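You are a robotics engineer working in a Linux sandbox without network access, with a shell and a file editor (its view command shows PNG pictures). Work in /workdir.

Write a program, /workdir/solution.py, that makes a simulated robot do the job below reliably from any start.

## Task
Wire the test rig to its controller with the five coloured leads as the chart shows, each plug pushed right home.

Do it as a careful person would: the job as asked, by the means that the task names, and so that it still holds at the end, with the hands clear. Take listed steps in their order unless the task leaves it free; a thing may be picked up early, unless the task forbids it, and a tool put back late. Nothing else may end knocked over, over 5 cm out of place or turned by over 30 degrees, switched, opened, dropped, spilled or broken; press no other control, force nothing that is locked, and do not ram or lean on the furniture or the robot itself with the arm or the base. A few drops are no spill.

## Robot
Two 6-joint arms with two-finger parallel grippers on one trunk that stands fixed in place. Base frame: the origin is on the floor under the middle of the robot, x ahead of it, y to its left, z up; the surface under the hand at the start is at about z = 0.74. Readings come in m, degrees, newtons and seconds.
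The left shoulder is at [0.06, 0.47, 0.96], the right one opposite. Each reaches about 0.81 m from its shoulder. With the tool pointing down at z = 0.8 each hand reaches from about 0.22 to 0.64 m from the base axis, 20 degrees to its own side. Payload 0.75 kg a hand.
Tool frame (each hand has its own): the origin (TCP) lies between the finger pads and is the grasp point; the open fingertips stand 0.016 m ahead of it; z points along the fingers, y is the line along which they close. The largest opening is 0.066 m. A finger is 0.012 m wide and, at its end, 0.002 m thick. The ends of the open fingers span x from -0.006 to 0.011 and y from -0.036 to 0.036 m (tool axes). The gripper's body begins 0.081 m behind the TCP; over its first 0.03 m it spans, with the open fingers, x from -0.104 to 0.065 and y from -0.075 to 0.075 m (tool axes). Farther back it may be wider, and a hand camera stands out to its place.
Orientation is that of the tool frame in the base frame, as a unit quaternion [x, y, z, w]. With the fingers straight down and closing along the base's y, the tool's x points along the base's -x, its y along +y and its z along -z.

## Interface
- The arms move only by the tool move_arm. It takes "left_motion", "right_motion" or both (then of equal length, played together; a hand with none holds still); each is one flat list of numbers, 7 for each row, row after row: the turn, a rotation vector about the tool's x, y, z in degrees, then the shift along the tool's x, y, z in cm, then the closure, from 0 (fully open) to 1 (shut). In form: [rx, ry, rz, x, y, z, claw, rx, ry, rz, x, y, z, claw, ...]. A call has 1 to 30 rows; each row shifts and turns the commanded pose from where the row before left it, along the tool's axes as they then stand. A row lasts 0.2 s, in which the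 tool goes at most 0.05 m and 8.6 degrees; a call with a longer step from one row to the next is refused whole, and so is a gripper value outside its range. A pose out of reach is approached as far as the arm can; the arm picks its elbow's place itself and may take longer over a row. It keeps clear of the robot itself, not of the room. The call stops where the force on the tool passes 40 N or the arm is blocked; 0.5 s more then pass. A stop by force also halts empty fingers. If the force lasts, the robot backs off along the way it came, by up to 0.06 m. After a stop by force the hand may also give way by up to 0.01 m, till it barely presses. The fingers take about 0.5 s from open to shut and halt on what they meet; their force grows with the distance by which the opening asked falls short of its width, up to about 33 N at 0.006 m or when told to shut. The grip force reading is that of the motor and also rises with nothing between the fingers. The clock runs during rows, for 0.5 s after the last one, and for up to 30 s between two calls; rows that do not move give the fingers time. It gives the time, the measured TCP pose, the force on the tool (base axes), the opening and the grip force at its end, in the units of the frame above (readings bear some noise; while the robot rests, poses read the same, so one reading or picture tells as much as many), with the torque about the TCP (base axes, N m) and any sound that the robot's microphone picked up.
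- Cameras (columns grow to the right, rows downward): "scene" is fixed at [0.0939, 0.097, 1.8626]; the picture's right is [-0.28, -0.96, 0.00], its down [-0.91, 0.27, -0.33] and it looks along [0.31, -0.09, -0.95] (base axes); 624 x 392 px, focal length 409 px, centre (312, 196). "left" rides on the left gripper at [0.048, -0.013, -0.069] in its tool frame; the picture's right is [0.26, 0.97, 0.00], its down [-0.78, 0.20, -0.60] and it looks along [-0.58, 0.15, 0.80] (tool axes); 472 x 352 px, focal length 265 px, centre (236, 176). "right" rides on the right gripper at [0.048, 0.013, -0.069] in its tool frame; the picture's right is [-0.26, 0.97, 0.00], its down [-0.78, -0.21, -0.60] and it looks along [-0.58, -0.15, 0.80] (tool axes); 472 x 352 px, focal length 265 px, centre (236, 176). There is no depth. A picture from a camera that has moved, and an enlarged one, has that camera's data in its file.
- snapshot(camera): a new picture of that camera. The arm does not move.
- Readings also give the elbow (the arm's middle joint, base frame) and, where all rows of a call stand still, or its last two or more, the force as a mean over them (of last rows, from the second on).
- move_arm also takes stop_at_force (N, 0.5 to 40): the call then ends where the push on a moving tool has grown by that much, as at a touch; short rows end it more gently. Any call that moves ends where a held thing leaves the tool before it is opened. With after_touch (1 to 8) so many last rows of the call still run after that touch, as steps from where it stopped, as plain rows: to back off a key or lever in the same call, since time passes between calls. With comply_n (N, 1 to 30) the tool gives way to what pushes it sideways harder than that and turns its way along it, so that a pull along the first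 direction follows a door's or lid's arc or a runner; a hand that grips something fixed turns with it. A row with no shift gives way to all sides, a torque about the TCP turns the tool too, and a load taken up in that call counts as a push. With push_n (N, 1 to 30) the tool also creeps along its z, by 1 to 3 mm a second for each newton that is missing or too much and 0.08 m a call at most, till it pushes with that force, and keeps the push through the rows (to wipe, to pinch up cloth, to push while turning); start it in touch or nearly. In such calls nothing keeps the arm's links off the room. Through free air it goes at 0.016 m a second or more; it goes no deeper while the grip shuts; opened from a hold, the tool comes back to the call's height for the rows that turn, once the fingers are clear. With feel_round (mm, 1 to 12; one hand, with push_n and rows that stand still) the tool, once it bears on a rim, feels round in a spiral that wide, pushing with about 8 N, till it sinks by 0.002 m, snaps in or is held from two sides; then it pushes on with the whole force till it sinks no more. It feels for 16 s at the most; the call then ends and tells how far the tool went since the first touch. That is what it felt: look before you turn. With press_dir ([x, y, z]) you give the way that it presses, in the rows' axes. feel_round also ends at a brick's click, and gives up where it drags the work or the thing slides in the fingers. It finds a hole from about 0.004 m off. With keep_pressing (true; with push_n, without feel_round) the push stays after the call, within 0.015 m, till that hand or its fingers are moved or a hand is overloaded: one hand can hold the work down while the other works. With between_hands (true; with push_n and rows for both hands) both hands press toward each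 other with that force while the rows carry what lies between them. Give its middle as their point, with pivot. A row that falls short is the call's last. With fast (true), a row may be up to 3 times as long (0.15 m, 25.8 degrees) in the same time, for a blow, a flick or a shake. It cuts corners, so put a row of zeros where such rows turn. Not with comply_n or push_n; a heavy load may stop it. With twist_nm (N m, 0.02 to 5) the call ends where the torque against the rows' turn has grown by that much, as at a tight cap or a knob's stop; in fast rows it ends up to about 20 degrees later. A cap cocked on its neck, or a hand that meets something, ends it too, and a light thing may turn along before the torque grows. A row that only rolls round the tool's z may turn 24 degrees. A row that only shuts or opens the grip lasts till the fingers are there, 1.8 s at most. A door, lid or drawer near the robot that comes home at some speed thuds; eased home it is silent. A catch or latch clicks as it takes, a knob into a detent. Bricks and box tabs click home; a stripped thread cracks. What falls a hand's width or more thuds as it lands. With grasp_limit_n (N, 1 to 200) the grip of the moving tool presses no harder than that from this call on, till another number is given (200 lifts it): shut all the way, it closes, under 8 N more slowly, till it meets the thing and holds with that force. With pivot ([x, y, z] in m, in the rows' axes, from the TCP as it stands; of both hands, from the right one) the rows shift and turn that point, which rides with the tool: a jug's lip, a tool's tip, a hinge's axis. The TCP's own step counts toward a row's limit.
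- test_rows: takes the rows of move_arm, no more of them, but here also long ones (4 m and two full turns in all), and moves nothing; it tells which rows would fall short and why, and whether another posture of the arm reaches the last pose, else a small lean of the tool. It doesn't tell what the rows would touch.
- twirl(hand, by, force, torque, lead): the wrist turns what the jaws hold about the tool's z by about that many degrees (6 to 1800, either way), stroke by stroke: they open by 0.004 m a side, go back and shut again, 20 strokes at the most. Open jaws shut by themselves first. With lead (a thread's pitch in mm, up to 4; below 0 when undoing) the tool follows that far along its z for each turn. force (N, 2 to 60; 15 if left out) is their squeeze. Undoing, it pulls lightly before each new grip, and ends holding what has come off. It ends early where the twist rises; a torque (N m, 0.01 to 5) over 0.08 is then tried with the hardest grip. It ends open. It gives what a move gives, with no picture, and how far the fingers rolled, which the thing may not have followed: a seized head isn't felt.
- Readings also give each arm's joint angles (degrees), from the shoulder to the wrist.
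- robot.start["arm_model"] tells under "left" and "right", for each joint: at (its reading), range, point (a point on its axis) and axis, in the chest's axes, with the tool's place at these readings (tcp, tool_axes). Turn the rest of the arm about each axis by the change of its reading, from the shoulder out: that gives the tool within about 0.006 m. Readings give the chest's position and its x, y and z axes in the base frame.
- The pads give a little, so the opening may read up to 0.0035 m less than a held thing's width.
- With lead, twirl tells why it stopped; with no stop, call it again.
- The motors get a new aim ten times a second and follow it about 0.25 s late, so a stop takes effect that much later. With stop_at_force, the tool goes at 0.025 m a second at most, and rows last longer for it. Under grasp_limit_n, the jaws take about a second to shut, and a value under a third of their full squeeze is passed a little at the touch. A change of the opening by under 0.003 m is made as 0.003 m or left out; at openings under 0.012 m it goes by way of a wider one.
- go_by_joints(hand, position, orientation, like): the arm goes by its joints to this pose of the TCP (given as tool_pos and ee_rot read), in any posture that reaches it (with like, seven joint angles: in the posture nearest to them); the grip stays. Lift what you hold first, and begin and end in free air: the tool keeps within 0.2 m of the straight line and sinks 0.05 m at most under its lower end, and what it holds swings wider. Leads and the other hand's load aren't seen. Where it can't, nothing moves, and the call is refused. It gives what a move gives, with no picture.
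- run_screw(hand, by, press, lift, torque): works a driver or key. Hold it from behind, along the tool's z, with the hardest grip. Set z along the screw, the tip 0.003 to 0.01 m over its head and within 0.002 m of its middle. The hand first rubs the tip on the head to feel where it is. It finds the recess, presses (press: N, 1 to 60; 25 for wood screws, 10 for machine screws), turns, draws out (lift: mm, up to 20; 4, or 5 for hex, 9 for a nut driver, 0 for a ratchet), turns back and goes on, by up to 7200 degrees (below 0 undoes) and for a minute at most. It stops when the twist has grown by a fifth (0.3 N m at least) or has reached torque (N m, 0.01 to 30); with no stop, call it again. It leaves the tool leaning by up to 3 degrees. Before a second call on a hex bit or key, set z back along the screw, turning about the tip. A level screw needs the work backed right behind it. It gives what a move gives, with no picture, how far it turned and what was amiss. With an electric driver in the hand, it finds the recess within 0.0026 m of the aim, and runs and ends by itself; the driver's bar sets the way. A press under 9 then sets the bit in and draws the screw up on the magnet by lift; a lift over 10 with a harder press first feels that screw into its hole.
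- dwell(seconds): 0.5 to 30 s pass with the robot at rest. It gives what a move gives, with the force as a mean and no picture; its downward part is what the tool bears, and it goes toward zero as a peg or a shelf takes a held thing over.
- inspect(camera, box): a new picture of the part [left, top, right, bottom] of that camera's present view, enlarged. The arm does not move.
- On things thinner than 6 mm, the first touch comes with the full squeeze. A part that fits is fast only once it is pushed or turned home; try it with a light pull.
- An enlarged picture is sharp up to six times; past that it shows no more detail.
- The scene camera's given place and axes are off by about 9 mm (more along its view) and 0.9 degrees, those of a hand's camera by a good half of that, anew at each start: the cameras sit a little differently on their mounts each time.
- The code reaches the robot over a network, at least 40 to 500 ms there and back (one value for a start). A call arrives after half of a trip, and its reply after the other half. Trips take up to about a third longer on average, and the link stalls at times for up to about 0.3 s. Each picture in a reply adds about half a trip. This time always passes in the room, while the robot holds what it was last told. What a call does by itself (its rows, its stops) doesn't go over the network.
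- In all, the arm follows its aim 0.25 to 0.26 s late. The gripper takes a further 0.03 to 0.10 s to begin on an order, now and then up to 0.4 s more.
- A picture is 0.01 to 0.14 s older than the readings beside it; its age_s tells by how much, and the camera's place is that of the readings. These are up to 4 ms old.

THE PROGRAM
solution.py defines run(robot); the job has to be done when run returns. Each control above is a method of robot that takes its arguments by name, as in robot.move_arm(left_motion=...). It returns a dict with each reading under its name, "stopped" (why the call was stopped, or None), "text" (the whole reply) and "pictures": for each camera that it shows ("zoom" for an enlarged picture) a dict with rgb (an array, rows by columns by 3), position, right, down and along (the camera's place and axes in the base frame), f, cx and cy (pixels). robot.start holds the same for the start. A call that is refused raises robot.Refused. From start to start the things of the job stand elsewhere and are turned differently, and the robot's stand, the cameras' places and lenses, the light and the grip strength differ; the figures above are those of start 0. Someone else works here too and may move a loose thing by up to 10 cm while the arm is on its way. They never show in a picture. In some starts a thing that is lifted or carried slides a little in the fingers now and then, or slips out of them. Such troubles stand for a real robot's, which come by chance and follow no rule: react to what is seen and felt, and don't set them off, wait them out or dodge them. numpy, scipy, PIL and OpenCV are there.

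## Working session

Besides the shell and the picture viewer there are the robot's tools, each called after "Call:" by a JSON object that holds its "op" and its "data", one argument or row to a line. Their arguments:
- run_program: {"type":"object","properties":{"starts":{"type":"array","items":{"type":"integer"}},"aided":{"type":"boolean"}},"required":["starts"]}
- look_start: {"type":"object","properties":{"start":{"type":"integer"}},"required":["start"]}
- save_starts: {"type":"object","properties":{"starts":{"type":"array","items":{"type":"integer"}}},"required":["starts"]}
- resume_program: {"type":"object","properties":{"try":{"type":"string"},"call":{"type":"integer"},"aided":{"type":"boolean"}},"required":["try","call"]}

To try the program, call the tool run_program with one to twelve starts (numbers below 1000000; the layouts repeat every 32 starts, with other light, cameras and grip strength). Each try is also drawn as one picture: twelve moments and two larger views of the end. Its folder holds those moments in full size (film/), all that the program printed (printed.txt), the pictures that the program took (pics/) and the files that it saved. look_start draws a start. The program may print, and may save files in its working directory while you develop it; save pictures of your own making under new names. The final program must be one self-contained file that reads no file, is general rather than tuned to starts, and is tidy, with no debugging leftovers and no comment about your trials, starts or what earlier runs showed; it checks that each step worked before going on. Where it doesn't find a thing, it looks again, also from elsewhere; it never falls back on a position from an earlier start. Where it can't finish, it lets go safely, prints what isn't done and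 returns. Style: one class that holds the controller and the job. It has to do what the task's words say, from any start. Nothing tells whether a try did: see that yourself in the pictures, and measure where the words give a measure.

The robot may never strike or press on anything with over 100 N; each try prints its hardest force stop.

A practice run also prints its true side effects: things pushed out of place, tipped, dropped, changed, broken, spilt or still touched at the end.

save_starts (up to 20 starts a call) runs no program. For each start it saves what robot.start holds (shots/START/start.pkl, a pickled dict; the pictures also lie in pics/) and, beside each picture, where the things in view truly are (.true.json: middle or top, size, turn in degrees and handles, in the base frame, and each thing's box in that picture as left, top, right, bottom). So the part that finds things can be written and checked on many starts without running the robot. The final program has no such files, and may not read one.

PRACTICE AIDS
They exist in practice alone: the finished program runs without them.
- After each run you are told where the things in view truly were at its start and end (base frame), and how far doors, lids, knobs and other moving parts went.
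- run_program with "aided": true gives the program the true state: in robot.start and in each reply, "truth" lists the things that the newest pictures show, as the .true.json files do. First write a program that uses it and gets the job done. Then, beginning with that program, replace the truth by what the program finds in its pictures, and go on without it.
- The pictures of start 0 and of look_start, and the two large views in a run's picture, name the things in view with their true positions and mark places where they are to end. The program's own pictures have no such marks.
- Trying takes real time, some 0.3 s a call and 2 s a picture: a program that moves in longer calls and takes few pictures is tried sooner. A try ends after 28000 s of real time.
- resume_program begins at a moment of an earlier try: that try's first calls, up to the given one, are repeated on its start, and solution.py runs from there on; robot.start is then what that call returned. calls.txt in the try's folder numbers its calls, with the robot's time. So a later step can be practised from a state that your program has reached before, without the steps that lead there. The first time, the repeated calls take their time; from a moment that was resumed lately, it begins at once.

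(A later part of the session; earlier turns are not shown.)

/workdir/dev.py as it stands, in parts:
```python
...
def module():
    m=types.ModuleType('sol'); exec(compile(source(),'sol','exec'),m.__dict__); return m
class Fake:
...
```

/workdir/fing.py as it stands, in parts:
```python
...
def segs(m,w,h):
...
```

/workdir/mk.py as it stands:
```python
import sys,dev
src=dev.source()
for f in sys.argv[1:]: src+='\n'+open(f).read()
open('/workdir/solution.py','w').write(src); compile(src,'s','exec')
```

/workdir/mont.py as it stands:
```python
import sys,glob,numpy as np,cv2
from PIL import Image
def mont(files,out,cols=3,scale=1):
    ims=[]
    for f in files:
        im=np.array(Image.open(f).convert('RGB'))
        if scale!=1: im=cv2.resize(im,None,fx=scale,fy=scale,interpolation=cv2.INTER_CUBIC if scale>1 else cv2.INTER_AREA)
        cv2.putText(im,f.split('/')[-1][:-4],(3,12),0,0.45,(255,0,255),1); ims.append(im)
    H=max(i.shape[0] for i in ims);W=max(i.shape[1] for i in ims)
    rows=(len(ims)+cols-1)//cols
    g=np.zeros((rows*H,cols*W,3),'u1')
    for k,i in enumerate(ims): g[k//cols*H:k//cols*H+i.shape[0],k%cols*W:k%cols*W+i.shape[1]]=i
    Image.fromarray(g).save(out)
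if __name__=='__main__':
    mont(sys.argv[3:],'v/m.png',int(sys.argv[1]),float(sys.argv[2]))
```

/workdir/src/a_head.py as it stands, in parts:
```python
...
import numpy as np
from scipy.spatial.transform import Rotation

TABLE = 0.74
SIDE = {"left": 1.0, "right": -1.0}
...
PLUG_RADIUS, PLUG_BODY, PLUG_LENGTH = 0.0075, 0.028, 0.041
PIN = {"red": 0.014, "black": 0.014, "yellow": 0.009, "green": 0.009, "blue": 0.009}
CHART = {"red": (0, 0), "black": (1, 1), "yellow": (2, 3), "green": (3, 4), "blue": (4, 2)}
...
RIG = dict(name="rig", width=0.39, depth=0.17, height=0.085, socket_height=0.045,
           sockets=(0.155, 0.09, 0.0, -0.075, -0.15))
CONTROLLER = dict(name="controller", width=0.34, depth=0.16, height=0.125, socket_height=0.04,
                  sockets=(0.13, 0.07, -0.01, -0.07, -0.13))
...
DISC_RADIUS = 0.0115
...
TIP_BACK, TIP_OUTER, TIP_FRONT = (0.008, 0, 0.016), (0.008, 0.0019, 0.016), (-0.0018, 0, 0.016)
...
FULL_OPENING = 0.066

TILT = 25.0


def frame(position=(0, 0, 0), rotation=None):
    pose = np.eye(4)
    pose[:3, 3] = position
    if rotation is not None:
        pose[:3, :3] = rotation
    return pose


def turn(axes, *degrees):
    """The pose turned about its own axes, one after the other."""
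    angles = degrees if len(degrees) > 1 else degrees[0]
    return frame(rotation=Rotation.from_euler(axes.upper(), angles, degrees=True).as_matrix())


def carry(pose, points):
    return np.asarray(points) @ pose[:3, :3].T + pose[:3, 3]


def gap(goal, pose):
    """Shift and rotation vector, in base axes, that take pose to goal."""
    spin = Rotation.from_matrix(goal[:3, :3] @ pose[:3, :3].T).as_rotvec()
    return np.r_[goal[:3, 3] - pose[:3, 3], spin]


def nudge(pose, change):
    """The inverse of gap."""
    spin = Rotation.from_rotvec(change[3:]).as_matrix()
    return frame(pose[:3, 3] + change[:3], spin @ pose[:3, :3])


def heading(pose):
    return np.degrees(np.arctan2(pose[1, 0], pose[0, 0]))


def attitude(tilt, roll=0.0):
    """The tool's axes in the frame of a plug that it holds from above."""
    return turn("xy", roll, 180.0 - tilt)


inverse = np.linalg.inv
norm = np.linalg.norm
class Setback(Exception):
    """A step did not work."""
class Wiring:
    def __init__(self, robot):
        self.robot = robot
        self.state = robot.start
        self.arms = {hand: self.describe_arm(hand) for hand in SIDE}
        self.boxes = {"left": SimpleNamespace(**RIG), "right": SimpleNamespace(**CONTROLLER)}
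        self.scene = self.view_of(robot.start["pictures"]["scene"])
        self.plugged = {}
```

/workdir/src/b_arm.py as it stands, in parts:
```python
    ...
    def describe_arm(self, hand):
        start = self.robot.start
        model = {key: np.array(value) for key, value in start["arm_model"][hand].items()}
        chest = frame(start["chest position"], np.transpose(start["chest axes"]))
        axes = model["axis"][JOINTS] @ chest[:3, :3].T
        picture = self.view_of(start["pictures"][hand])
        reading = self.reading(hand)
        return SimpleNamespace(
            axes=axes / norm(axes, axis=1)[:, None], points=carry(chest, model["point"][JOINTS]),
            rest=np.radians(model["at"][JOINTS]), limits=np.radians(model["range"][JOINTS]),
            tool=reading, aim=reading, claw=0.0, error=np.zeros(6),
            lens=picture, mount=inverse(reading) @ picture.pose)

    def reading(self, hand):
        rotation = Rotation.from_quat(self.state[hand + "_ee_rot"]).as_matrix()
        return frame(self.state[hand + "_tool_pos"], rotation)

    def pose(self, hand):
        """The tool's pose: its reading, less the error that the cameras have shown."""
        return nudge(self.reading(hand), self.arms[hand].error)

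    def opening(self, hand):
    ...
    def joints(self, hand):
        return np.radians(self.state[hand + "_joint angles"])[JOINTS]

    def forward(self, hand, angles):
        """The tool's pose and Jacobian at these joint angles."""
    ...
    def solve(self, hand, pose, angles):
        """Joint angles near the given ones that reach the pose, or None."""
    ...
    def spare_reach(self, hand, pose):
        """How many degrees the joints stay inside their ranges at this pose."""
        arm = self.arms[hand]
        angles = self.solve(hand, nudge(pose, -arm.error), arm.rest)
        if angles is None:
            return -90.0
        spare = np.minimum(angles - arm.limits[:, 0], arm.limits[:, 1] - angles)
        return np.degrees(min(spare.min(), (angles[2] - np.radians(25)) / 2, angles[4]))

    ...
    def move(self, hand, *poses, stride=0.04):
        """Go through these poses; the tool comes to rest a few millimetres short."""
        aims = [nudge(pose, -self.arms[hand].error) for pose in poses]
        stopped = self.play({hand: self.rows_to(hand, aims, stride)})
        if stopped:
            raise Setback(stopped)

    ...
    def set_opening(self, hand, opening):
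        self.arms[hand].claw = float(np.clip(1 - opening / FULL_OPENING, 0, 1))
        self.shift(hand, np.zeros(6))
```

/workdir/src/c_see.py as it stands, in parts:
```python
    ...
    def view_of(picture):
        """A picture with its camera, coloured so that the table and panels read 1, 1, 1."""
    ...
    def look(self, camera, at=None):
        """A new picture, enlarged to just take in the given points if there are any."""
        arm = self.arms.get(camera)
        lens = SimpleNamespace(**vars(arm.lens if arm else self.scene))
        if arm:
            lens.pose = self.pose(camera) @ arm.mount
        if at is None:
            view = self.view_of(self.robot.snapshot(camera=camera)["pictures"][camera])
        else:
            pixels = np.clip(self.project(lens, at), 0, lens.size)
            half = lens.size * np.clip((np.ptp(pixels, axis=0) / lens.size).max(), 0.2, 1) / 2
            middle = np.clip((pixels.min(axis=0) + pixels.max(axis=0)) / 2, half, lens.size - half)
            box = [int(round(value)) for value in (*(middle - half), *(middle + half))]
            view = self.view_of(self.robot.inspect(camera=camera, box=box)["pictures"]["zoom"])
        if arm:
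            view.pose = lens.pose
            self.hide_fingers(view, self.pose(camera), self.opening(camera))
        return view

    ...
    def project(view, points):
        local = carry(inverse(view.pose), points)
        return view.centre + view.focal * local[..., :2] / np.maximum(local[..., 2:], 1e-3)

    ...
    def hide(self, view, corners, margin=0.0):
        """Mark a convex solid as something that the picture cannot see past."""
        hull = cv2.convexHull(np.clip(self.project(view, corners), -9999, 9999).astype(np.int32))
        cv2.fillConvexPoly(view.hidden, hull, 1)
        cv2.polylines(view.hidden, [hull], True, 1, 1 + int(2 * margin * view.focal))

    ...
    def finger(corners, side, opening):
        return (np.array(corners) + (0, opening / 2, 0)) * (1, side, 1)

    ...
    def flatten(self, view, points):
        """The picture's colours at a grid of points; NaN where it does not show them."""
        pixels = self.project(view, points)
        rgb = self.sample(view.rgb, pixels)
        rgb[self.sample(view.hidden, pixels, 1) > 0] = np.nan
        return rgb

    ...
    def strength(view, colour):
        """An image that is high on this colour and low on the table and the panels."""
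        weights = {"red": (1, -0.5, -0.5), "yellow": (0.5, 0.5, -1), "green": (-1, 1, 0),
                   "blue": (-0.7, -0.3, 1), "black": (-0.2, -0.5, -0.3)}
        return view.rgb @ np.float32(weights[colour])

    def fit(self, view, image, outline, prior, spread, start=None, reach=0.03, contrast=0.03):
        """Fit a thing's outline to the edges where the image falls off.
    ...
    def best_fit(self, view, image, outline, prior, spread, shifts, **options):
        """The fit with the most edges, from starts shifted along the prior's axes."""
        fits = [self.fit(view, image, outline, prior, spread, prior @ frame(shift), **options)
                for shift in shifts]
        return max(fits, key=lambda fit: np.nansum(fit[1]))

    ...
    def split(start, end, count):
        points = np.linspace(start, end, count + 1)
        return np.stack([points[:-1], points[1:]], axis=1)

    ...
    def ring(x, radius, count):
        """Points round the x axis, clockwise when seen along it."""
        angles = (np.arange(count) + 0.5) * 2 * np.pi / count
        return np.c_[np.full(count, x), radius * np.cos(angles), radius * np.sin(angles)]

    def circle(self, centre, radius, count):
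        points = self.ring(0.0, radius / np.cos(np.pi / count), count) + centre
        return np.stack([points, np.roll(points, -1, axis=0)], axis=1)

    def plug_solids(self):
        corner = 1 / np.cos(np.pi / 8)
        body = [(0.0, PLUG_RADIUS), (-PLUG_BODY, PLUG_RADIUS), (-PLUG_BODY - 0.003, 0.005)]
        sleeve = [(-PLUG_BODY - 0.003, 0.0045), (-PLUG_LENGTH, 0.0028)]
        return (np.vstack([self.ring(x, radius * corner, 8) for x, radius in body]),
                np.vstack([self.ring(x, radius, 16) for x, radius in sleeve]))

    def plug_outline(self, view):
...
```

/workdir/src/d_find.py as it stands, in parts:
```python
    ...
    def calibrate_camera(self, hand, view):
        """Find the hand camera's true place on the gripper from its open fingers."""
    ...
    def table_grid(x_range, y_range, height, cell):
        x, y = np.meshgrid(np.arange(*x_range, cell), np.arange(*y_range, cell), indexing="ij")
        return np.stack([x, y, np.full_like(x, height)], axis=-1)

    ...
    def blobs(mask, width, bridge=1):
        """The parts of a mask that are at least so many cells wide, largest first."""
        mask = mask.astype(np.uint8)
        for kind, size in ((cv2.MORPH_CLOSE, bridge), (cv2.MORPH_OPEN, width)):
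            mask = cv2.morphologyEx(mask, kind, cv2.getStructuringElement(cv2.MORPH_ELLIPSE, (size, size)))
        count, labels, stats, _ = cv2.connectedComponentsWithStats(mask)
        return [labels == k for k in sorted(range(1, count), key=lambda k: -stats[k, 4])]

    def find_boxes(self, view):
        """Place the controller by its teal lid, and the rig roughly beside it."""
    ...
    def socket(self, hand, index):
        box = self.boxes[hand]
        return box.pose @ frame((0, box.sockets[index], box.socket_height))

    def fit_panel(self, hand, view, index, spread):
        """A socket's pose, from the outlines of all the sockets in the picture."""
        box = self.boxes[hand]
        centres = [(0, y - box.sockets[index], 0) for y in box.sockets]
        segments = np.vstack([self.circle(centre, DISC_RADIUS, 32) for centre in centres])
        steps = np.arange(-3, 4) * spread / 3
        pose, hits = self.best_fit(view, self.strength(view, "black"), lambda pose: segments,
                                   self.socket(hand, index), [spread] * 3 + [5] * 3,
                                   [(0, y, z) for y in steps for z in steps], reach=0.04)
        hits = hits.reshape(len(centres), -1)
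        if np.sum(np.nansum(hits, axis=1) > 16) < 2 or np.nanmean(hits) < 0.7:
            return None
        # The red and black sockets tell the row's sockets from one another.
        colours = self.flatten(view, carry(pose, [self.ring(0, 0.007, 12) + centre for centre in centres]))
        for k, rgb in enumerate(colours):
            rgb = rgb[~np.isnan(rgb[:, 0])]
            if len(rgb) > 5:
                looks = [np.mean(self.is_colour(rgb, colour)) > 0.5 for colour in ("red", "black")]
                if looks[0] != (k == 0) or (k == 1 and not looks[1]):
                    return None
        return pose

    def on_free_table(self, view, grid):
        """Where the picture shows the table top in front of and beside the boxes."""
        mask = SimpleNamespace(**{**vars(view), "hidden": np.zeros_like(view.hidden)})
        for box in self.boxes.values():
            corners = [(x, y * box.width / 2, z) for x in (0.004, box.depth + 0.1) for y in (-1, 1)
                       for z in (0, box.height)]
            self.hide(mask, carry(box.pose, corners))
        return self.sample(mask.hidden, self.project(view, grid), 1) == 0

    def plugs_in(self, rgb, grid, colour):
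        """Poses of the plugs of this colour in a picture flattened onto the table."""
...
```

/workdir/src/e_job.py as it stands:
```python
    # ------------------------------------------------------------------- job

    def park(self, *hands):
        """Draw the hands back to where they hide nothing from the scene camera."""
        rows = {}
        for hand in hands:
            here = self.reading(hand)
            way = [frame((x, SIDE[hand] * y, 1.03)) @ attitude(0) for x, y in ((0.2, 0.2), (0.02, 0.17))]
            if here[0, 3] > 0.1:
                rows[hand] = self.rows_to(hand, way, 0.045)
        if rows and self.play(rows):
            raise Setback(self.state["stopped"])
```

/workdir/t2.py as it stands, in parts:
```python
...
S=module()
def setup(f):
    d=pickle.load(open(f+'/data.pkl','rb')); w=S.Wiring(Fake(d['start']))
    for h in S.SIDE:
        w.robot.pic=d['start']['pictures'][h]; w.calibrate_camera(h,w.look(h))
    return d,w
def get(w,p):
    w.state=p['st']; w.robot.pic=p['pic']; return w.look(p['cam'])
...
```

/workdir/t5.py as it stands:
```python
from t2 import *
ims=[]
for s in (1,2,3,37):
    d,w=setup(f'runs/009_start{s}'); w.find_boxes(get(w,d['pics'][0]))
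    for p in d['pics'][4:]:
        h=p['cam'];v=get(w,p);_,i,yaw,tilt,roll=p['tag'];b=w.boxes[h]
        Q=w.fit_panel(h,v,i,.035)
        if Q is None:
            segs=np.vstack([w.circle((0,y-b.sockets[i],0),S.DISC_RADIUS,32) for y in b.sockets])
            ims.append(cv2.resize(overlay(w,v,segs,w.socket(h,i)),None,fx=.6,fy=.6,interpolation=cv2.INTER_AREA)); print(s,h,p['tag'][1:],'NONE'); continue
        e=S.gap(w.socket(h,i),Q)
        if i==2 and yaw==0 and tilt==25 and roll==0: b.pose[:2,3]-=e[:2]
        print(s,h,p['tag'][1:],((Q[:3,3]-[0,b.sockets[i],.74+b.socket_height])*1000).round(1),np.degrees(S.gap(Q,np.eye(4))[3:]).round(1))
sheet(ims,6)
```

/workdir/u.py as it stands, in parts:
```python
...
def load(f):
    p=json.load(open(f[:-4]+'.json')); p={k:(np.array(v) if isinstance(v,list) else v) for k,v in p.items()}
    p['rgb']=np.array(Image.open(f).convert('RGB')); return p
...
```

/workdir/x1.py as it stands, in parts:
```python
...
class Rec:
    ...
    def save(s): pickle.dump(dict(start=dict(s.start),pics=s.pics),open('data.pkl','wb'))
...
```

View /workdir/v/m.png

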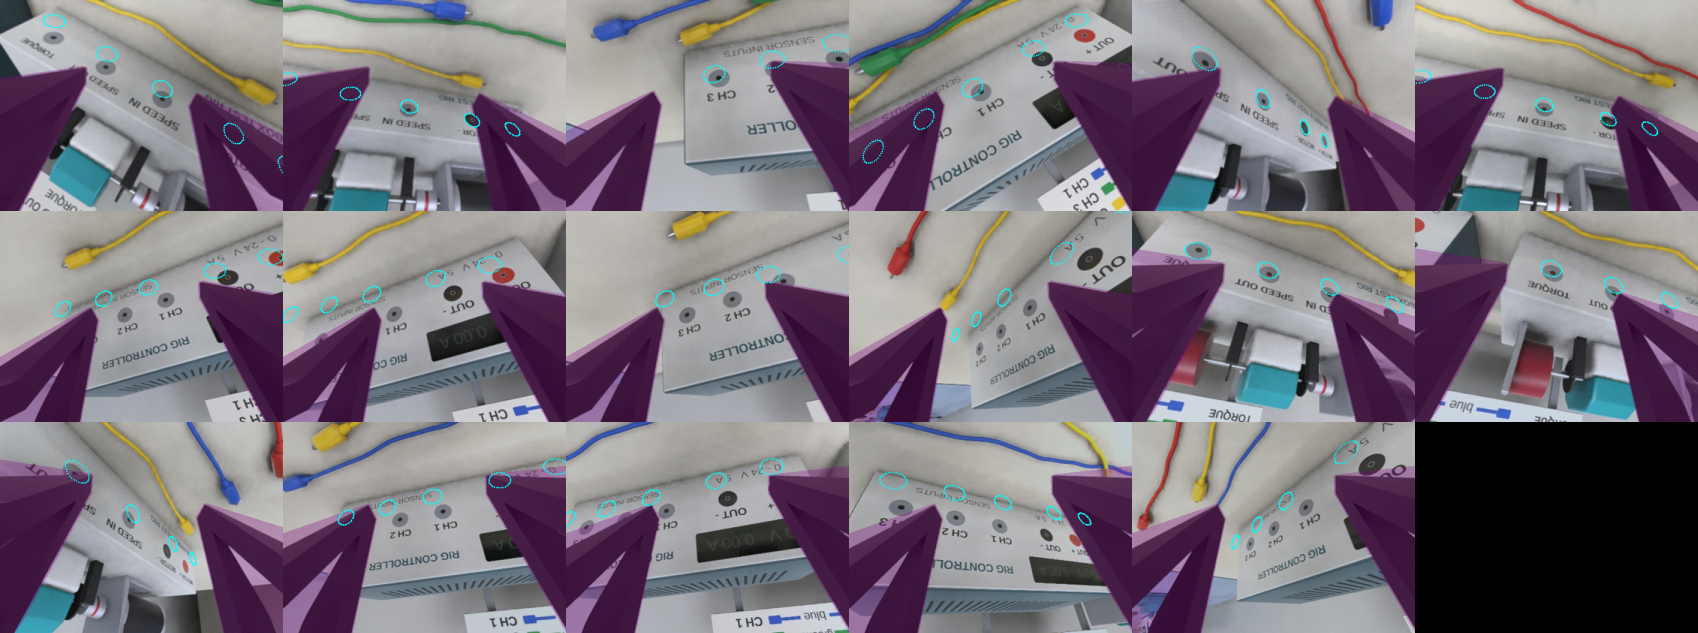

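```bash
cd /workdir; python3 - <<'E'
s=open('src/d_find.py').read()
a=s.index('    def fit_panel'); b=s.index('        hits = hits.reshape(len(centres), -1)')
s=s[:a]+'''    def discs_in(self, view, plane):
        """Where dark discs of a socket's size show near a plane's y axis, in its frame."""
        y, z = np.meshgrid(np.arange(-0.2, 0.2, 0.001), np.arange(-0.06, 0.06, 0.001), indexing="ij")
        grid = np.stack([0 * y, y, z], axis=-1)
        grey = cv2.blur(np.log(self.flatten(view, carry(plane, grid))[..., :2].min(axis=-1) + 0.1), (1, 1))
        inner, outer = ([np.roll(grey, step, axis=(0, 1))
                         for step in np.round(self.ring(0, radius, 16)[:, 1:]).astype(int)]
                        for radius in (7.5, 15))
        rims = np.sort(np.nan_to_num(np.subtract(outer, inner)), axis=0)[3]
        return [grid[blob].mean(axis=0) for blob in self.blobs(rims > 0.08, 3)]

    def fit_panel(self, hand, view, index, spread):
        """A socket's pose, from the outlines of all the sockets in the picture."""
        box, prior = self.boxes[hand], self.socket(hand, index)
        centres = np.array([(0, y - box.sockets[index], 0) for y in box.sockets])
        segments = np.vstack([self.circle(centre, DISC_RADIUS, 32) for centre in centres])
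        discs = self.discs_in(view, prior)
        shifts = [disc - centre for disc in discs for centre in centres if norm(disc - centre) < 2 * spread]
        if not shifts:
            return None
        sketch = np.zeros(view.hidden.shape, np.float32)
        for disc in discs:
            rim = carry(prior, self.ring(0, DISC_RADIUS, 24) + disc)
            cv2.fillConvexPoly(sketch, self.project(view, rim).astype(np.int32), 1.0)
        spreads, fits = [spread] * 3 + [4] * 3, []
        for shift in shifts:
            pose = prior @ frame(shift)
            for image, reach in ((cv2.blur(sketch, (3, 3)), 0.08), (self.strength(view, "black"), 0.012)):
                pose, hits = self.fit(view, image, lambda pose: segments, prior, spreads, pose, reach)
            fits.append((pose, hits))
        pose, hits = max(fits, key=lambda fit: np.nansum(fit[1]))
        self.dbg = discs, pose, hits
'''+s[b:]
s=s.replace("grey = cv2.blur(np.log(self.flatten(view, carry(plane, grid))[..., :2].min(axis=-1) + 0.1), (1, 1))","grey = np.log(self.flatten(view, carry(plane, grid))[..., 1] + 0.1)")
open('src/d_find.py','w').write(s)
s=open('t5.py').read()
s=s.replace("segs,w.socket(h,i))","segs,w.dbg[1],w.dbg[2])").replace("'NONE')","'NONE',len(w.dbg[0]),np.nansum(w.dbg[2].reshape(5,-1),1),np.nanmean(w.dbg[2]))").replace("        print(s,h,p['tag'][1:],((Q","        R.append((s,h,i,p['st'],Q))\n        if 0:print(s,h,p['tag'][1:],((Q").replace("ims=[]","ims=[];R=[]")+"pickle.dump(R,open('pan.pkl','wb'))\n"
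open('t5.py','w').write(s)
E
python3 t5.py
```

```text
1 left (2, 0, 10, 0) NONE 1 [ 0.  4. 32.  0.  0.] 0.75
1 right (4, 0, 25, 0) NONE 1 [ 0.  0. 14.  9. 32.] 1.0
2 left (2, 0, 25, 0) NONE 1 [16.  9. 30.  2.  3.] 0.6976744186046512
2 left (2, 35, 20, 0) NONE 3 [32. 32. 32. 21.  0.] 1.0
2 right (2, 0, 25, 0) NONE 3 [18. 26. 32. 32.  0.] 1.0
2 right (4, 0, 25, 0) NONE 1 [ 0.  0.  2.  4. 32.] 0.6333333333333333
3 left (4, 0, 25, 0) NONE 2 [ 0.  0.  0.  4. 32.] 0.43902439024390244
3 left (2, 35, 20, 0) NONE 3 [32. 32. 32. 11.  0.] 1.0
3 right (4, 0, 25, 0) NONE 1 [ 0.  0.  9. 32.  0.] 0.5616438356164384
```

```bash
cd /workdir; cat > t6.py <<'E'
from t2 import *
from scipy.optimize import least_squares
for s in (1,2,3,37):
    d,w=setup(f'runs/009_start{s}'); w.find_boxes(get(w,d['pics'][0]))
    for h in S.SIDE:
      obs=[]
      for p in d['pics'][4:]:
        if p['cam']!=h: continue
        v=get(w,p);_,i,yaw,tilt,roll=p['tag'];b=w.boxes[h]
        Q=w.fit_panel(h,v,i,.035); Q=w.dbg[1]; hits=w.dbg[2].reshape(5,-1)
        if (np.nansum(hits,1)>20).sum()<3 or np.nanmean(hits)<.9: continue
        cen=[(0,y-b.sockets[i],0) for y in b.sockets]
        col=w.flatten(v,S.carry(Q,[w.ring(0,.007,12)+c for c in cen]))
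        if yaw or len(obs)==0: print('    ',np.round(np.median(col[:3],1),2).tolist())
        obs.append((w.joints(h),w.reading(h),np.linalg.inv(w.reading(h))@Q,b.sockets[i]))
      def res(x,prior=True):
        r=[]
        for q,T,rel,y in obs:
            J=w.forward(h,q)[1]; P=S.nudge(T,J@x[:6])@rel
            g=S.gap(S.frame((x[6],x[7],.74+b.socket_height+x[8]))@S.frame((0,y,0)),P); r+=list(g[:3]*1000)+list(np.degrees(g[3:])*2)
        return np.r_[r,np.degrees(x[:6])/2.5,x[8]*1000/5] if prior else np.array(r).reshape(-1,6)
      x=least_squares(res,np.r_[np.zeros(6),.5,0,0]).x
      print(s,h,len(obs),np.degrees(x[:6]).round(1),(x[6:]*1000).round(1),'rms mm,deg',(res(x,False).std(0)/[1,1,1,2,2,2]).round(2),'max',np.abs(res(x,False)).max(0).round(1))
E
python3 t6.py 2>&1 | grep -v Warn
```

```text
     [[nan, nan, nan], [0.4000000059604645, 0.3799999952316284, 0.3700000047683716], [0.7300000190734863, 0.7400000095367432, 0.7799999713897705]]
     [[nan, nan, nan], [0.4099999964237213, 0.4000000059604645, 0.38999998569488525], [0.699999988079071, 0.7099999785423279, 0.75]]
     [[nan, nan, nan], [0.2800000011920929, 0.27000001072883606, 0.25], [0.699999988079071, 0.7099999785423279, 0.75]]
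1 left 6 [ 0.6  0.1  0.8 -1.8  0.7 -0.5] [536.9 259.1  -0.6] rms mm,deg [0.44 0.49 0.24 0.15 0.24 0.13] max [0.7 0.9 0.4 0.7 0.8 0.6]
     [[nan, nan, nan], [nan, nan, nan], [0.6800000071525574, 0.699999988079071, 0.7400000095367432]]
     [[nan, nan, nan], [0.3100000023841858, 0.3100000023841858, 0.30000001192092896], [0.7200000286102295, 0.7400000095367432, 0.7699999809265137]]
     [[nan, nan, nan], [0.2800000011920929, 0.25999999046325684, 0.20000000298023224], [0.6499999761581421, 0.6600000262260437, 0.6899999976158142]]
1 right 6 [ 1.5  0.4  0.  -4.3 -1.5 -0.4] [ 548.2 -168.4    6.6] rms mm,deg [0.56 0.27 0.24 0.14 0.16 0.15] max [0.9 0.4 0.4 0.6 0.7 0.5]
     [[0.8799999952316284, 0.28999999165534973, 0.25999999046325684], [0.28999999165534973, 0.2800000011920929, 0.25999999046325684], [0.8100000023841858, 0.8100000023841858, 0.8399999737739563]]
     [[0.9399999976158142, 0.5299999713897705, 0.5099999904632568], [0.4099999964237213, 0.4000000059604645, 0.3799999952316284], [0.7099999785423279, 0.7200000286102295, 0.7799999713897705]]
     [[nan, nan, nan], [0.2800000011920929, 0.25999999046325684, 0.23999999463558197], [0.7200000286102295, 0.7400000095367432, 0.7699999809265137]]
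2 left 7 [ 0.4 -0.4  1.   0.1  1.4  1.5] [483.4 156.2   1.9] rms mm,deg [0.24 0.46 0.3  0.12 0.33 0.12] max [0.4 0.8 0.6 0.4 1.2 0.3]
     [[nan, nan, nan], [0.3199999928474426, 0.30000001192092896, 0.2800000011920929], [0.6899999976158142, 0.699999988079071, 0.75]]
     [[nan, nan, nan], [nan, nan, nan], [0.7200000286102295, 0.7300000190734863, 0.7799999713897705]]
     [[nan, nan, nan], [0.3100000023841858, 0.30000001192092896, 0.2800000011920929], [0.6399999856948853, 0.6600000262260437, 0.6899999976158142]]
2 right 7 [-0.5 -0.2  0.3  3.4 -2.   2.5] [ 498.7 -259.9    8.6] rms mm,deg [0.46 0.21 0.32 0.16 0.14 0.13] max [0.9 0.5 0.7 1.  0.5 0.5]
     [[1.0099999904632568, 0.4300000071525574, 0.3799999952316284], [0.3499999940395355, 0.3400000035762787, 0.33000001311302185], [0.6600000262260437, 0.6700000166893005, 0.6800000071525574]]
3 left 1 [-1.   0.5 -0.4  1.  -0.8  1.8] [549.7 258.8   1.1] rms mm,deg [0. 0. 0. 0. 0. 0.] max [0.  0.  0.  0.1 0.1 0.1]
     [[1.0, 0.4300000071525574, 0.38999998569488525], [0.3700000047683716, 0.3499999940395355, 0.33000001311302185], [0.7400000095367432, 0.75, 0.800000011920929]]
     [[nan, nan, nan], [nan, nan, nan], [0.6600000262260437, 0.6700000166893005, 0.699999988079071]]
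3 right 3 [ 1.3  0.4  0.1 -2.1  0.7  1.4] [ 538.3 -163.1    6.4] rms mm,deg [0.25 0.53 0.09 0.2  0.05 0.16] max [0.4 0.7 0.2 0.8 0.6 0.4]
     [[nan, nan, nan], [0.3700000047683716, 0.36000001430511475, 0.36000001430511475], [0.6600000262260437, 0.6800000071525574, 0.7200000286102295]]
     [[1.0199999809265137, 0.5299999713897705, 0.5099999904632568], [0.41999998688697815, 0.41999998688697815, 0.41999998688697815], [0.6499999761581421, 0.6700000166893005, 0.7200000286102295]]
     [[nan, nan, nan], [0.23999999463558197, 0.23999999463558197, 0.23000000417232513], [0.7200000286102295, 0.7400000095367432, 0.7799999713897705]]
37 left 6 [ 0.   0.7 -0.5 -1.5 -0.4 -0.9] [549.4 258.    2.2] rms mm,deg [0.3  0.47 0.43 0.22 0.13 0.22] max [0.5 0.8 0.7 0.8 0.6 0.9]
     [[nan, nan, nan], [0.3100000023841858, 0.3100000023841858, 0.30000001192092896], [0.6700000166893005, 0.6800000071525574, 0.7200000286102295]]
     [[nan, nan, nan], [nan, nan, nan], [0.6899999976158142, 0.7099999785423279, 0.75]]
     [[nan, nan, nan], [0.25999999046325684, 0.25, 0.23999999463558197], [0.699999988079071, 0.7200000286102295, 0.7799999713897705]]
37 right 6 [ 0.1  0.5 -0.2 -0.6 -1.   0.3] [ 548.6 -165.7    6.7] rms mm,deg [0.36 0.45 0.35 0.11 0.08 0.11] max [0.6 0.9 0.6 0.5 0.4 0.4]
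```

```bash
cd /workdir; ls runs/005_start0/pics | grep png | tail -12 | tr '\n' ' '; python3 mont.py 3 1 runs/005_start0/pics/041_*.png runs/005_start0/pics/043_*.png runs/005_start0/pics/044_zoom.png; cat > t7.py <<'E'
from dev import *
S=module(); st=pickle.load(open('shots/0/start.pkl','rb'));w=S.Wiring(Fake(st))
print(np.degrees(w.arms['left'].limits).round(0).tolist(),np.degrees(w.arms['right'].limits).round(0).tolist())
for h,i,ys in(('left',4,(.156,.256)),('left',0,(.306,)),('right',0,(-.115,-.165,-.215)),('right',1,(-.115,)),('right',4,(-.265,))):
  for x in(.495,.545):
    for y in ys:
        w.boxes[h].pose=S.frame((x,y,.74)); out=[]
        for tilt in(25,32):
            out.append([int(min(w.spare_reach(h,w.socket(h,i)@S.frame((-b,0,u))@S.attitude(tilt,-S.SIDE[h]*r)) for b,u in((.005,.008),(.06,.008),(.1,.05)))) for r in(0,10,20,30,40)])
        print(h,i,x,y,out)
E
python3 t7.py
```

```text
006_left.png 008_left.png 010_left.png 012_left.png 015_left.png 029_left.png 035_left.png 037_left.png 041_left.png 043_left.png 044_zoom.png 045_scene.png [[-175.0, 175.0], [-104.0, 70.0], [2.0, 178.0], [-175.0, 175.0], [-105.0, 126.0], [-175.0, 175.0]] [[-175.0, 175.0], [-104.0, 70.0], [2.0, 178.0], [-175.0, 175.0], [-105.0, 126.0], [-175.0, 175.0]]
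left 4 0.495 0.156 [[9, 16, 20, 12, -3], [12, 17, 20, 12, -9]]
left 4 0.495 0.256 [[26, 26, 13, 2, -14], [27, 24, 12, -8, -17]]
left 4 0.545 0.156 [[-90, 6, 12, 15, 5], [1, 9, 14, 12, -4]]
left 4 0.545 0.256 [[19, 23, 17, 8, 11], [21, 24, 12, -2, -13]]
left 0 0.495 0.306 [[5, 12, 23, 34, 39], [-6, 10, 21, 32, 35]]
left 0 0.545 0.306 [[10, 14, 24, 34, 33], [-1, 10, 21, 31, 35]]
right 0 0.495 -0.115 [[2, 11, 16, 14, -1], [6, 13, 17, 14, -7]]
right 0 0.495 -0.165 [[15, 20, 21, 7, -6], [17, 21, 20, 8, -11]]
right 0 0.495 -0.215 [[23, 26, 15, 2, -12], [24, 26, 14, -7, -16]]
right 0 0.545 -0.115 [[-90, -1, 7, 12, 6], [-90, 3, 10, 13, -5]]
right 0 0.545 -0.165 [[5, 12, 16, 12, 5], [9, 14, 18, 8, -5]]
right 0 0.545 -0.215 [[16, 20, 19, 8, 9], [18, 21, 15, -3, -11]]
right 1 0.495 -0.115 [[17, 21, 20, 6, -8], [18, 22, 19, 7, -12]]
right 1 0.545 -0.115 [[8, 14, 18, 11, 6], [11, 16, 19, 7, -7]]
right 4 0.495 -0.265 [[8, 6, 16, 28, 36], [6, -9, 15, 27, 31]]
right 4 0.545 -0.265 [[12, 10, 18, 28, 34], [7, -4, 14, 25, 35]]
```

View /workdir/v/m.png

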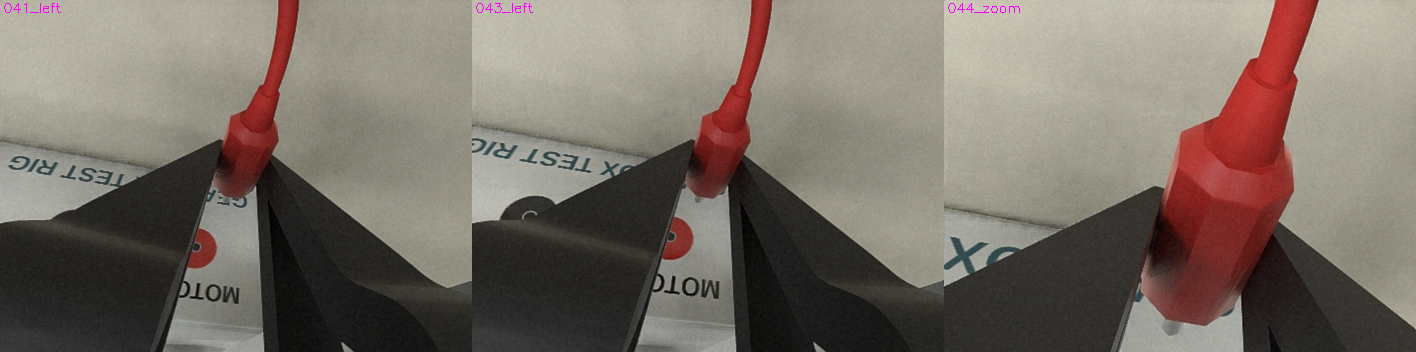

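```bash
cd /workdir; python3 - <<'E'
s=open('src/a_head.py').read()
s=s.replace("from scipy.spatial","from scipy.optimize import least_squares\nfrom scipy.spatial")
s=s.replace("height=0.125, socket_height=0.04,","height=0.125, socket_height=0.045,")
s=s.replace("TILT = 25.0\n","TILT = 25.0\nGRIP_BACK = 0.016\n")
open('src/a_head.py','w').write(s)
s=open('src/b_arm.py').read()
s=s.replace("error=np.zeros(6),","offsets=np.zeros(6),")
s=s.replace('''        """The tool's pose: its reading, less the error that the cameras have shown."""
        return nudge(self.reading(hand), self.arms[hand].error)
''','''        """The tool's true pose: its reading, corrected for the joints' offsets."""
        return nudge(self.reading(hand), self.error(hand, self.joints(hand)))

    def error(self, hand, angles):
        return self.forward(hand, angles)[1] @ self.arms[hand].offsets
''')
s=s.replace('''        angles = self.solve(hand, nudge(pose, -arm.error), arm.rest)
        if angles is None:
            return -90.0
''','''        angles = self.solve(hand, pose, arm.rest)
        if angles is None:
            return -90.0
        angles = angles - arm.offsets
''')
s=s.replace('''        aims = [nudge(pose, -self.arms[hand].error) for pose in poses]
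''','''        aims, angles = [], self.joints(hand)
        for pose in poses:
            solved = self.solve(hand, pose, angles)
            angles = angles if solved is None else solved
            aims.append(nudge(pose, -self.error(hand, angles)))
''')
open('src/b_arm.py','w').write(s)
s=open('src/d_find.py').read()
a=s.index("        self.dbg = discs"); b=s.index("    def on_free_table")
s=s[:a]+'''        counts = np.nansum(hits.reshape(len(centres), -1), axis=1)
        if np.sum(counts > 12) < 3 or np.nanmean(hits) < 0.85:
            return None
        # The red socket tells the row's sockets from one another.
        rgb = self.flatten(view, carry(pose, [self.ring(0, 0.007, 12) + centre for centre in centres]))
        reds = np.sum(rgb[..., 0] > 1.35 * rgb[..., 1], axis=1) > 3
        if reds[1:].any() or not (reds[0] or box.surveyed and counts[0] < 20):
            return None
        return pose

'''+s[b:]
open('src/d_find.py','w').write(s)
s=open('src/a_head.py').read()
s=s.replace('''SimpleNamespace(**RIG), "right": SimpleNamespace(**CONTROLLER)}''','''SimpleNamespace(**RIG, surveyed=False),
                      "right": SimpleNamespace(**CONTROLLER, surveyed=False)}''')
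open('src/a_head.py','w').write(s)
s=open('src/c_see.py').read()
s=s.replace('''        if arm:
            view.pose = lens.pose
''','''        view.pose = lens.pose
        if arm:
''')
open('src/c_see.py','w').write(s)
E
cat >> src/e_job.py <<'E'
    def unpark(self, hand):
        if self.reading(hand)[0, 3] < 0.1:
            self.move(hand, frame((0.2, SIDE[hand] * 0.2, 1.03)) @ attitude(0), stride=0.045)

    def easiest_roll(self, hand, poses, tilt=TILT):
        """The least roll of the tool about these poses' x that leaves the joints room."""
        def merit(roll):
            spare = min(self.spare_reach(hand, pose @ attitude(tilt, roll)) for pose in poses)
            return min(spare, 14) - 0.1 * abs(roll)
        return max(-SIDE[hand] * np.arange(0, 31, 10), key=merit)

    def survey(self, hand):
        """Measure a box's panel from several postures, and with it the joints' offsets."""
        box, sightings = self.boxes[hand], []
        self.unpark(hand)
        stands = [(1, 0.0, 0, 0), (3, 0.0, 0, 25), (2, 0.0, 0, -25), (2, 0.0, 25, 0), (2, 0.0, -25, 0),
                  (1, 0.03, 0, 0), (1, -0.03, 0, 15), (1, 0.06, 0, -15), (3, 0.0, 0, 0), (2, 0.0, 0, 0)]
        for index, aside, yaw, roll in stands:
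            back, up = (0.05, 0.085) if box.surveyed else (0.065, 0.11)
            stand = self.socket(hand, index) @ turn("z", yaw) @ frame((-back, aside, up))
            roll = roll or self.easiest_roll(hand, [stand])
            stand = stand @ frame((0, 0.085 * np.sin(np.radians(-roll)), 0)) @ attitude(TILT, roll)
            if len(sightings) == 4 or self.spare_reach(hand, stand) < 0:
                continue
            self.move(hand, stand)
            socket = self.fit_panel(hand, self.look(hand), index, 0.015 if box.surveyed else 0.035)
            if socket is not None:
                origin = socket @ frame((0, -box.sockets[index], -box.socket_height))
                sightings.append((self.reading(hand), self.forward(hand, self.joints(hand))[1],
                                  inverse(self.pose(hand)) @ origin))
                self.adjust(hand, sightings)
        if len(sightings) < 2:
            raise Setback(f"the {box.name}'s sockets were not found")

    def adjust(self, hand, sightings):
        """The joint offsets and the upright box that agree best with the sightings."""
        def box_at(values):
            return frame(values[6:9]) @ turn("z", values[9])

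        def misses(values):
            offsets, own = values[:6], []
            for reading, jacobian, seen in sightings:
                miss = gap(box_at(values), nudge(reading, jacobian @ offsets) @ seen)
                own += [miss[:3] / 0.001, miss[3:] / 0.005]
            return np.concatenate([*own, offsets / 0.04, jacobian[:3] @ offsets / 0.005,
                                   [(values[8] - TABLE) / 0.001]])

        box = self.boxes[hand]
        values = least_squares(misses, np.r_[np.zeros(6), box.pose[:3, 3], heading(box.pose)]).x
        self.arms[hand].offsets, box.pose, box.surveyed = values[:6], box_at(values), True

    def scan(self):
        """All loose plugs that the scene camera shows, as (colour, pose), and the table's picture."""
        self.park(*SIDE)
        middle = (self.boxes["left"].pose[:3, 3] + self.boxes["right"].pose[:3, 3]) / 2
        grid = self.table_grid(middle[0] + np.array([-0.34, 0.1]), (-0.7, 0.7), TABLE + PLUG_RADIUS, 0.001)
        rgb = np.full(grid.shape, np.nan, np.float32)
        for part in np.array_split(np.arange(grid.shape[1]), 3):
            view = self.look("scene", grid[:, part][::20, ::20].reshape(-1, 3))
            rgb[:, part] = self.flatten(view, grid[:, part])
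        rgb[~self.on_free_table(self.scene, grid)] = np.nan
        return [(colour, plug) for colour in PIN for plug in self.plugs_in(rgb, grid, colour)], rgb, grid

    def hold(self, tilt, roll, opening, clearance):
        """The tool's pose in the frame of a lying plug, its fingertips so far above the table."""
        tool = frame((-GRIP_BACK, 0, 0)) @ attitude(tilt, roll) @ frame((-0.003, 0, -0.016))
        tips = [self.finger((TIP_BACK, TIP_OUTER, TIP_FRONT), side, opening) for side in (-1, 1)]
        lowest = carry(tool, np.vstack(tips))[:, 2].min()
        return tool @ frame((0, 0, (lowest + PLUG_RADIUS - clearance) / -tool[2, 2]))

    def plug_box(self, plug, margin):
        return carry(plug, [(x, y, 0) for x in (-PLUG_LENGTH - margin, margin) for y in (-margin, margin)])

    def sight(self, hand, colour, guess, within):
        """A lying plug's pose as the hand camera shows it near the guess, or None."""
        view = self.look(hand, self.plug_box(guess, within))
        x, y = guess[:2, 3]
        grid = self.table_grid((x - 0.12, x + 0.12), (y - 0.12, y + 0.12), guess[2, 3], 0.001)
        starts = [guess]
        for plug in self.plugs_in(self.flatten(view, grid), grid, colour):
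            starts += [plug, plug @ frame((-0.031, 0, 0)) @ turn("z", 180)]
        best, most = None, 25
        for start in starts:
            plug, hits = self.fit(view, self.strength(view, colour), self.plug_outline(view), start,
                                  [0.01, 0.01, 0.004, 20, 3, 15], reach=0.04)
            self.note("sight", view, plug, hits)
            if np.nansum(hits) > most and np.nanmean(hits) > 0.7 and plug[:3, 0] @ guess[:3, 0] > 0:
                best, most = plug, np.nansum(hits)
        return best if best is None else frame(best[:3, 3]) @ turn("z", heading(best))

    def note(self, *args):
        pass

    def pick(self, hand, colour, plug, clearance=0.0015):
        """Grip a plug; returns its pose in the tool's frame."""
        self.unpark(hand)
        opening = 0.026
        grip = self.hold(TILT, 0, opening, clearance)
        self.arms[hand].claw = 0.0
        self.move(hand, plug @ frame((0.02, 0, 0.16)) @ grip, plug @ frame((0.02, 0, 0.075)) @ grip)
        for height, within in ((0.03, 0.06), (0.02, 0.015)):
            plug = self.sight(hand, colour, plug, within)
            if plug is None:
                raise Setback(f"the {colour} plug is not where it lay")
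            self.arms[hand].claw = 1 - opening / FULL_OPENING
            self.move(hand, plug @ frame((0, 0, height)) @ grip, stride=0.02)
            self.settle(hand, plug @ frame((0, 0, height)) @ grip, 0.0015, 2)
        self.settle(hand, plug @ frame((0, 0, 0.008)) @ grip, 0.001, 2)
        self.settle(hand, plug @ grip)
        held = inverse(self.pose(hand)) @ plug
        self.set_opening(hand, 0.0)
        self.note("gripped", hand, held)
        self.shift(hand, np.r_[0, 0, 0.06, 0, 0, 0], stride=0.02)
        return held

    def fit_held(self, hand, view, colour, held):
        """The held plug's pose in the tool's frame, or None."""
        tool = self.pose(hand)
        axis = held[:3, 0] * (1, 0, 1) / norm(held[::2, 0])
        prior = frame(held[:3, 3] * (1, 0, 1), np.column_stack([axis, (0, 1, 0), np.cross(axis, (0, 1, 0))]))
        shifts = [(x, 0, z) for x in (-0.004, 0, 0.004) for z in (-0.002, 0, 0.002)]
        plug, hits = self.best_fit(view, self.strength(view, colour), self.plug_outline(view), tool @ prior,
                                   [0.005, 0.0007, 0.003, 2, 5, 1.5], shifts, reach=0.025)
        self.note("held", view, plug, hits)
        return inverse(tool) @ plug if np.nanmean(hits) > 0.6 else None

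    def fit_socket(self, hand, view, prior, held):
        """A socket's pose, from what the picture shows of its disc past the held plug."""
        plug = self.pose(hand) @ held
        pin = np.vstack([self.ring(x, 0.003, 8) for x in (0, 0.014)])
        for solid in (*self.plug_solids(), pin):
            self.hide(view, carry(plug, solid), 0.003)
        segments = self.circle((0, 0, 0), DISC_RADIUS, 64)
        shifts = [(0, y, z) for y in (-0.003, 0, 0.003) for z in (-0.003, 0, 0.003)]
        socket, hits = self.best_fit(view, self.strength(view, "black"), lambda pose: segments, prior,
                                     [0.001, 0.004, 0.004, 0.01, 0.01, 0.01], shifts, reach=0.02)
        self.note("socket", view, socket, hits, segments)
        return socket if np.nansum(hits) > 10 and np.nanmean(hits) > 0.6 else None

E
cat > rec.py <<'E'
import pickle,time,traceback
from PIL import Image
np.set_printoptions(precision=4,suppress=True,linewidth=170)
class Rec:
    def __init__(s,r): s.r=r; s.start=r.start; s.Refused=r.Refused; s.st=r.start; s.pics=[]; s.n=0; s.truth=None; s.w=None
    def __getattr__(s,n):
        def f(**k):
            r=getattr(s.r,n)(**k); s.n+=1
            if r.get('truth'): s.truth=r['truth']
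            if 'left_tool_pos' in r: s.st=r
            if r.get('stopped'): print('  STOP',s.n,r['stopped'])
            return r
        return f
def mm(v): return np.round(1000*np.asarray(v),1)
def dg(v): return np.round(np.degrees(v),1)
class Dev(Wiring):
    k=0
    def note(s,tag,*a):
        if tag in('sight','held','socket'):
            view,pose,hits=a[:3]; segs=a[3] if len(a)>3 else s.plug_outline(view)(pose)
            im=np.clip(view.rgb*170,0,255); im[view.hidden>0]=im[view.hidden>0]*.8+(25,0,25); im=im.astype('u1')
            for i,q in enumerate(s.project(view,carry(pose,segs.mean(1)))):
                c=(0,255,255) if len(hits)!=len(segs) or hits[i]==1 else (255,0,255) if hits[i]==0 else (120,120,120)
                if np.abs(q).max()<3000: cv2.circle(im,(int(q[0]),int(q[1])),1,c,-1)
            s.k+=1; Image.fromarray(im).save(f'o{s.robot.n:03d}_{s.k:03d}_{tag}.jpg',quality=90)
            print(f' [{s.robot.n}]',tag,mm(pose[:3,3]),'ypr',Rotation.from_matrix(pose[:3,:3]).as_euler('ZYX',degrees=True).round(1),'hits',int(np.nansum(hits)),int(np.sum(hits==0)))
        else: print(f' [{s.robot.n}]',tag,*[x if not hasattr(x,'shape') or x.shape!=(4,4) else mm(x[:3,3]) for x in a])
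    def settle(s,hand,goal,*a,**k):
        n=s.robot.n; m0=gap(goal,s.pose(hand)); Wiring.settle(s,hand,goal,*a,**k); m=gap(goal,s.pose(hand))
        print(f' [{s.robot.n}] settle',mm(m0[:3]),dg(m0[3:]),'->',mm(m[:3]),dg(m[3:]),s.robot.n-n,'calls F',s.state[hand+'_ft_force'])
    def dump(s,name='w.pkl'):
        pickle.dump({k:v for k,v in vars(s).items() if k!='robot'},open(name,'wb'))
E
cat > x2.py <<'E'
def run(robot):
    r=Rec(robot); w=Dev(r)
    for h in SIDE: w.calibrate_camera(h,w.view_of(robot.start['pictures'][h]))
    w.park(*SIDE); w.find_boxes(w.look('scene')); seen=w.boxes['right'].pose
    for h in ('right','left'):
        w.survey(h); print(h,r.n,dg(w.arms[h].offsets),mm(w.boxes[h].pose[:3,3]),heading(w.boxes[h].pose)); w.park(h)
    w.scene.pose=w.boxes['right'].pose@inverse(seen)@w.scene.pose
    plugs,rgb,grid=w.scan(); Image.fromarray(np.clip(np.nan_to_num(rgb[::-1,::-1])*170,0,255).astype('u1')).save('scan.png')
    for c,p in plugs: print(c,mm(p[:2,3]),round(heading(p)))
    hand,colour='left','green'
    plug=max([p for c,p in plugs if c==colour],key=lambda p:p[1,3])
    held=w.pick(hand,colour,plug); print('opening',w.opening(hand))
    socket=w.socket(hand,CHART[colour][0])
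    roll=w.easiest_roll(hand,[socket@frame((-b,0,.008)) for b in(.005,.06)]); print('roll',roll)
    def at(back,up=0,aside=0): return socket@frame((-back,aside,up))@turn('x',roll)@inverse(held)
    w.move(hand,at(.11,.04),at(.06,.0))
    for back in (.045,.03,.02,PIN[colour]+.003):
        w.settle(hand,at(back),.0007,3)
        v=w.look(hand,w.plug_box(w.pose(hand)@held,.018))
        held=w.fit_held(hand,v,colour,held); print('held',mm(held[:3,3]),np.degrees(np.arctan2(held[2,0],-held[0,0])))
        s=w.fit_socket(hand,v,socket,held); socket=socket if s is None else s
        print('tip',mm(carry(inverse(socket)@w.pose(hand)@held,(PIN[colour],0,0))))
    w.socket_now=socket; w.held=held; w.dump(); print('ready',r.n)
    for k in range(12):
        tip=carry(inverse(socket)@w.pose(hand)@held,(PIN[colour],0,0))
        st=w.shift(hand,np.r_[socket[:3,:3]@(.002,-tip[1]*(k<2),-tip[2]*(k<2)),0,0,0])
        print(k,'tip',mm(carry(inverse(socket)@w.pose(hand)@held,(PIN[colour],0,0))),w.state[hand+'_ft_force'],w.state['text'][:0],[x for x in w.state['text'].split('\n') if 'sound' in x or 'click' in x])
        if k%3==2:
            v=w.look(hand,w.plug_box(w.pose(hand)@held,.018)); h2=w.fit_held(hand,v,colour,held); print('held',None if h2 is None else mm(h2[:3,3]),[t for t in r.truth or [] if t['name']==colour+' plug'][:1])
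        if st: break
    print(w.state['text'])
    w.set_opening(hand,.03); w.shift(hand,np.r_[-.02,0,.05,0,0,0]); w.look(hand)
E
python3 mk.py rec.py x2.py
```

```text
(no output)
```

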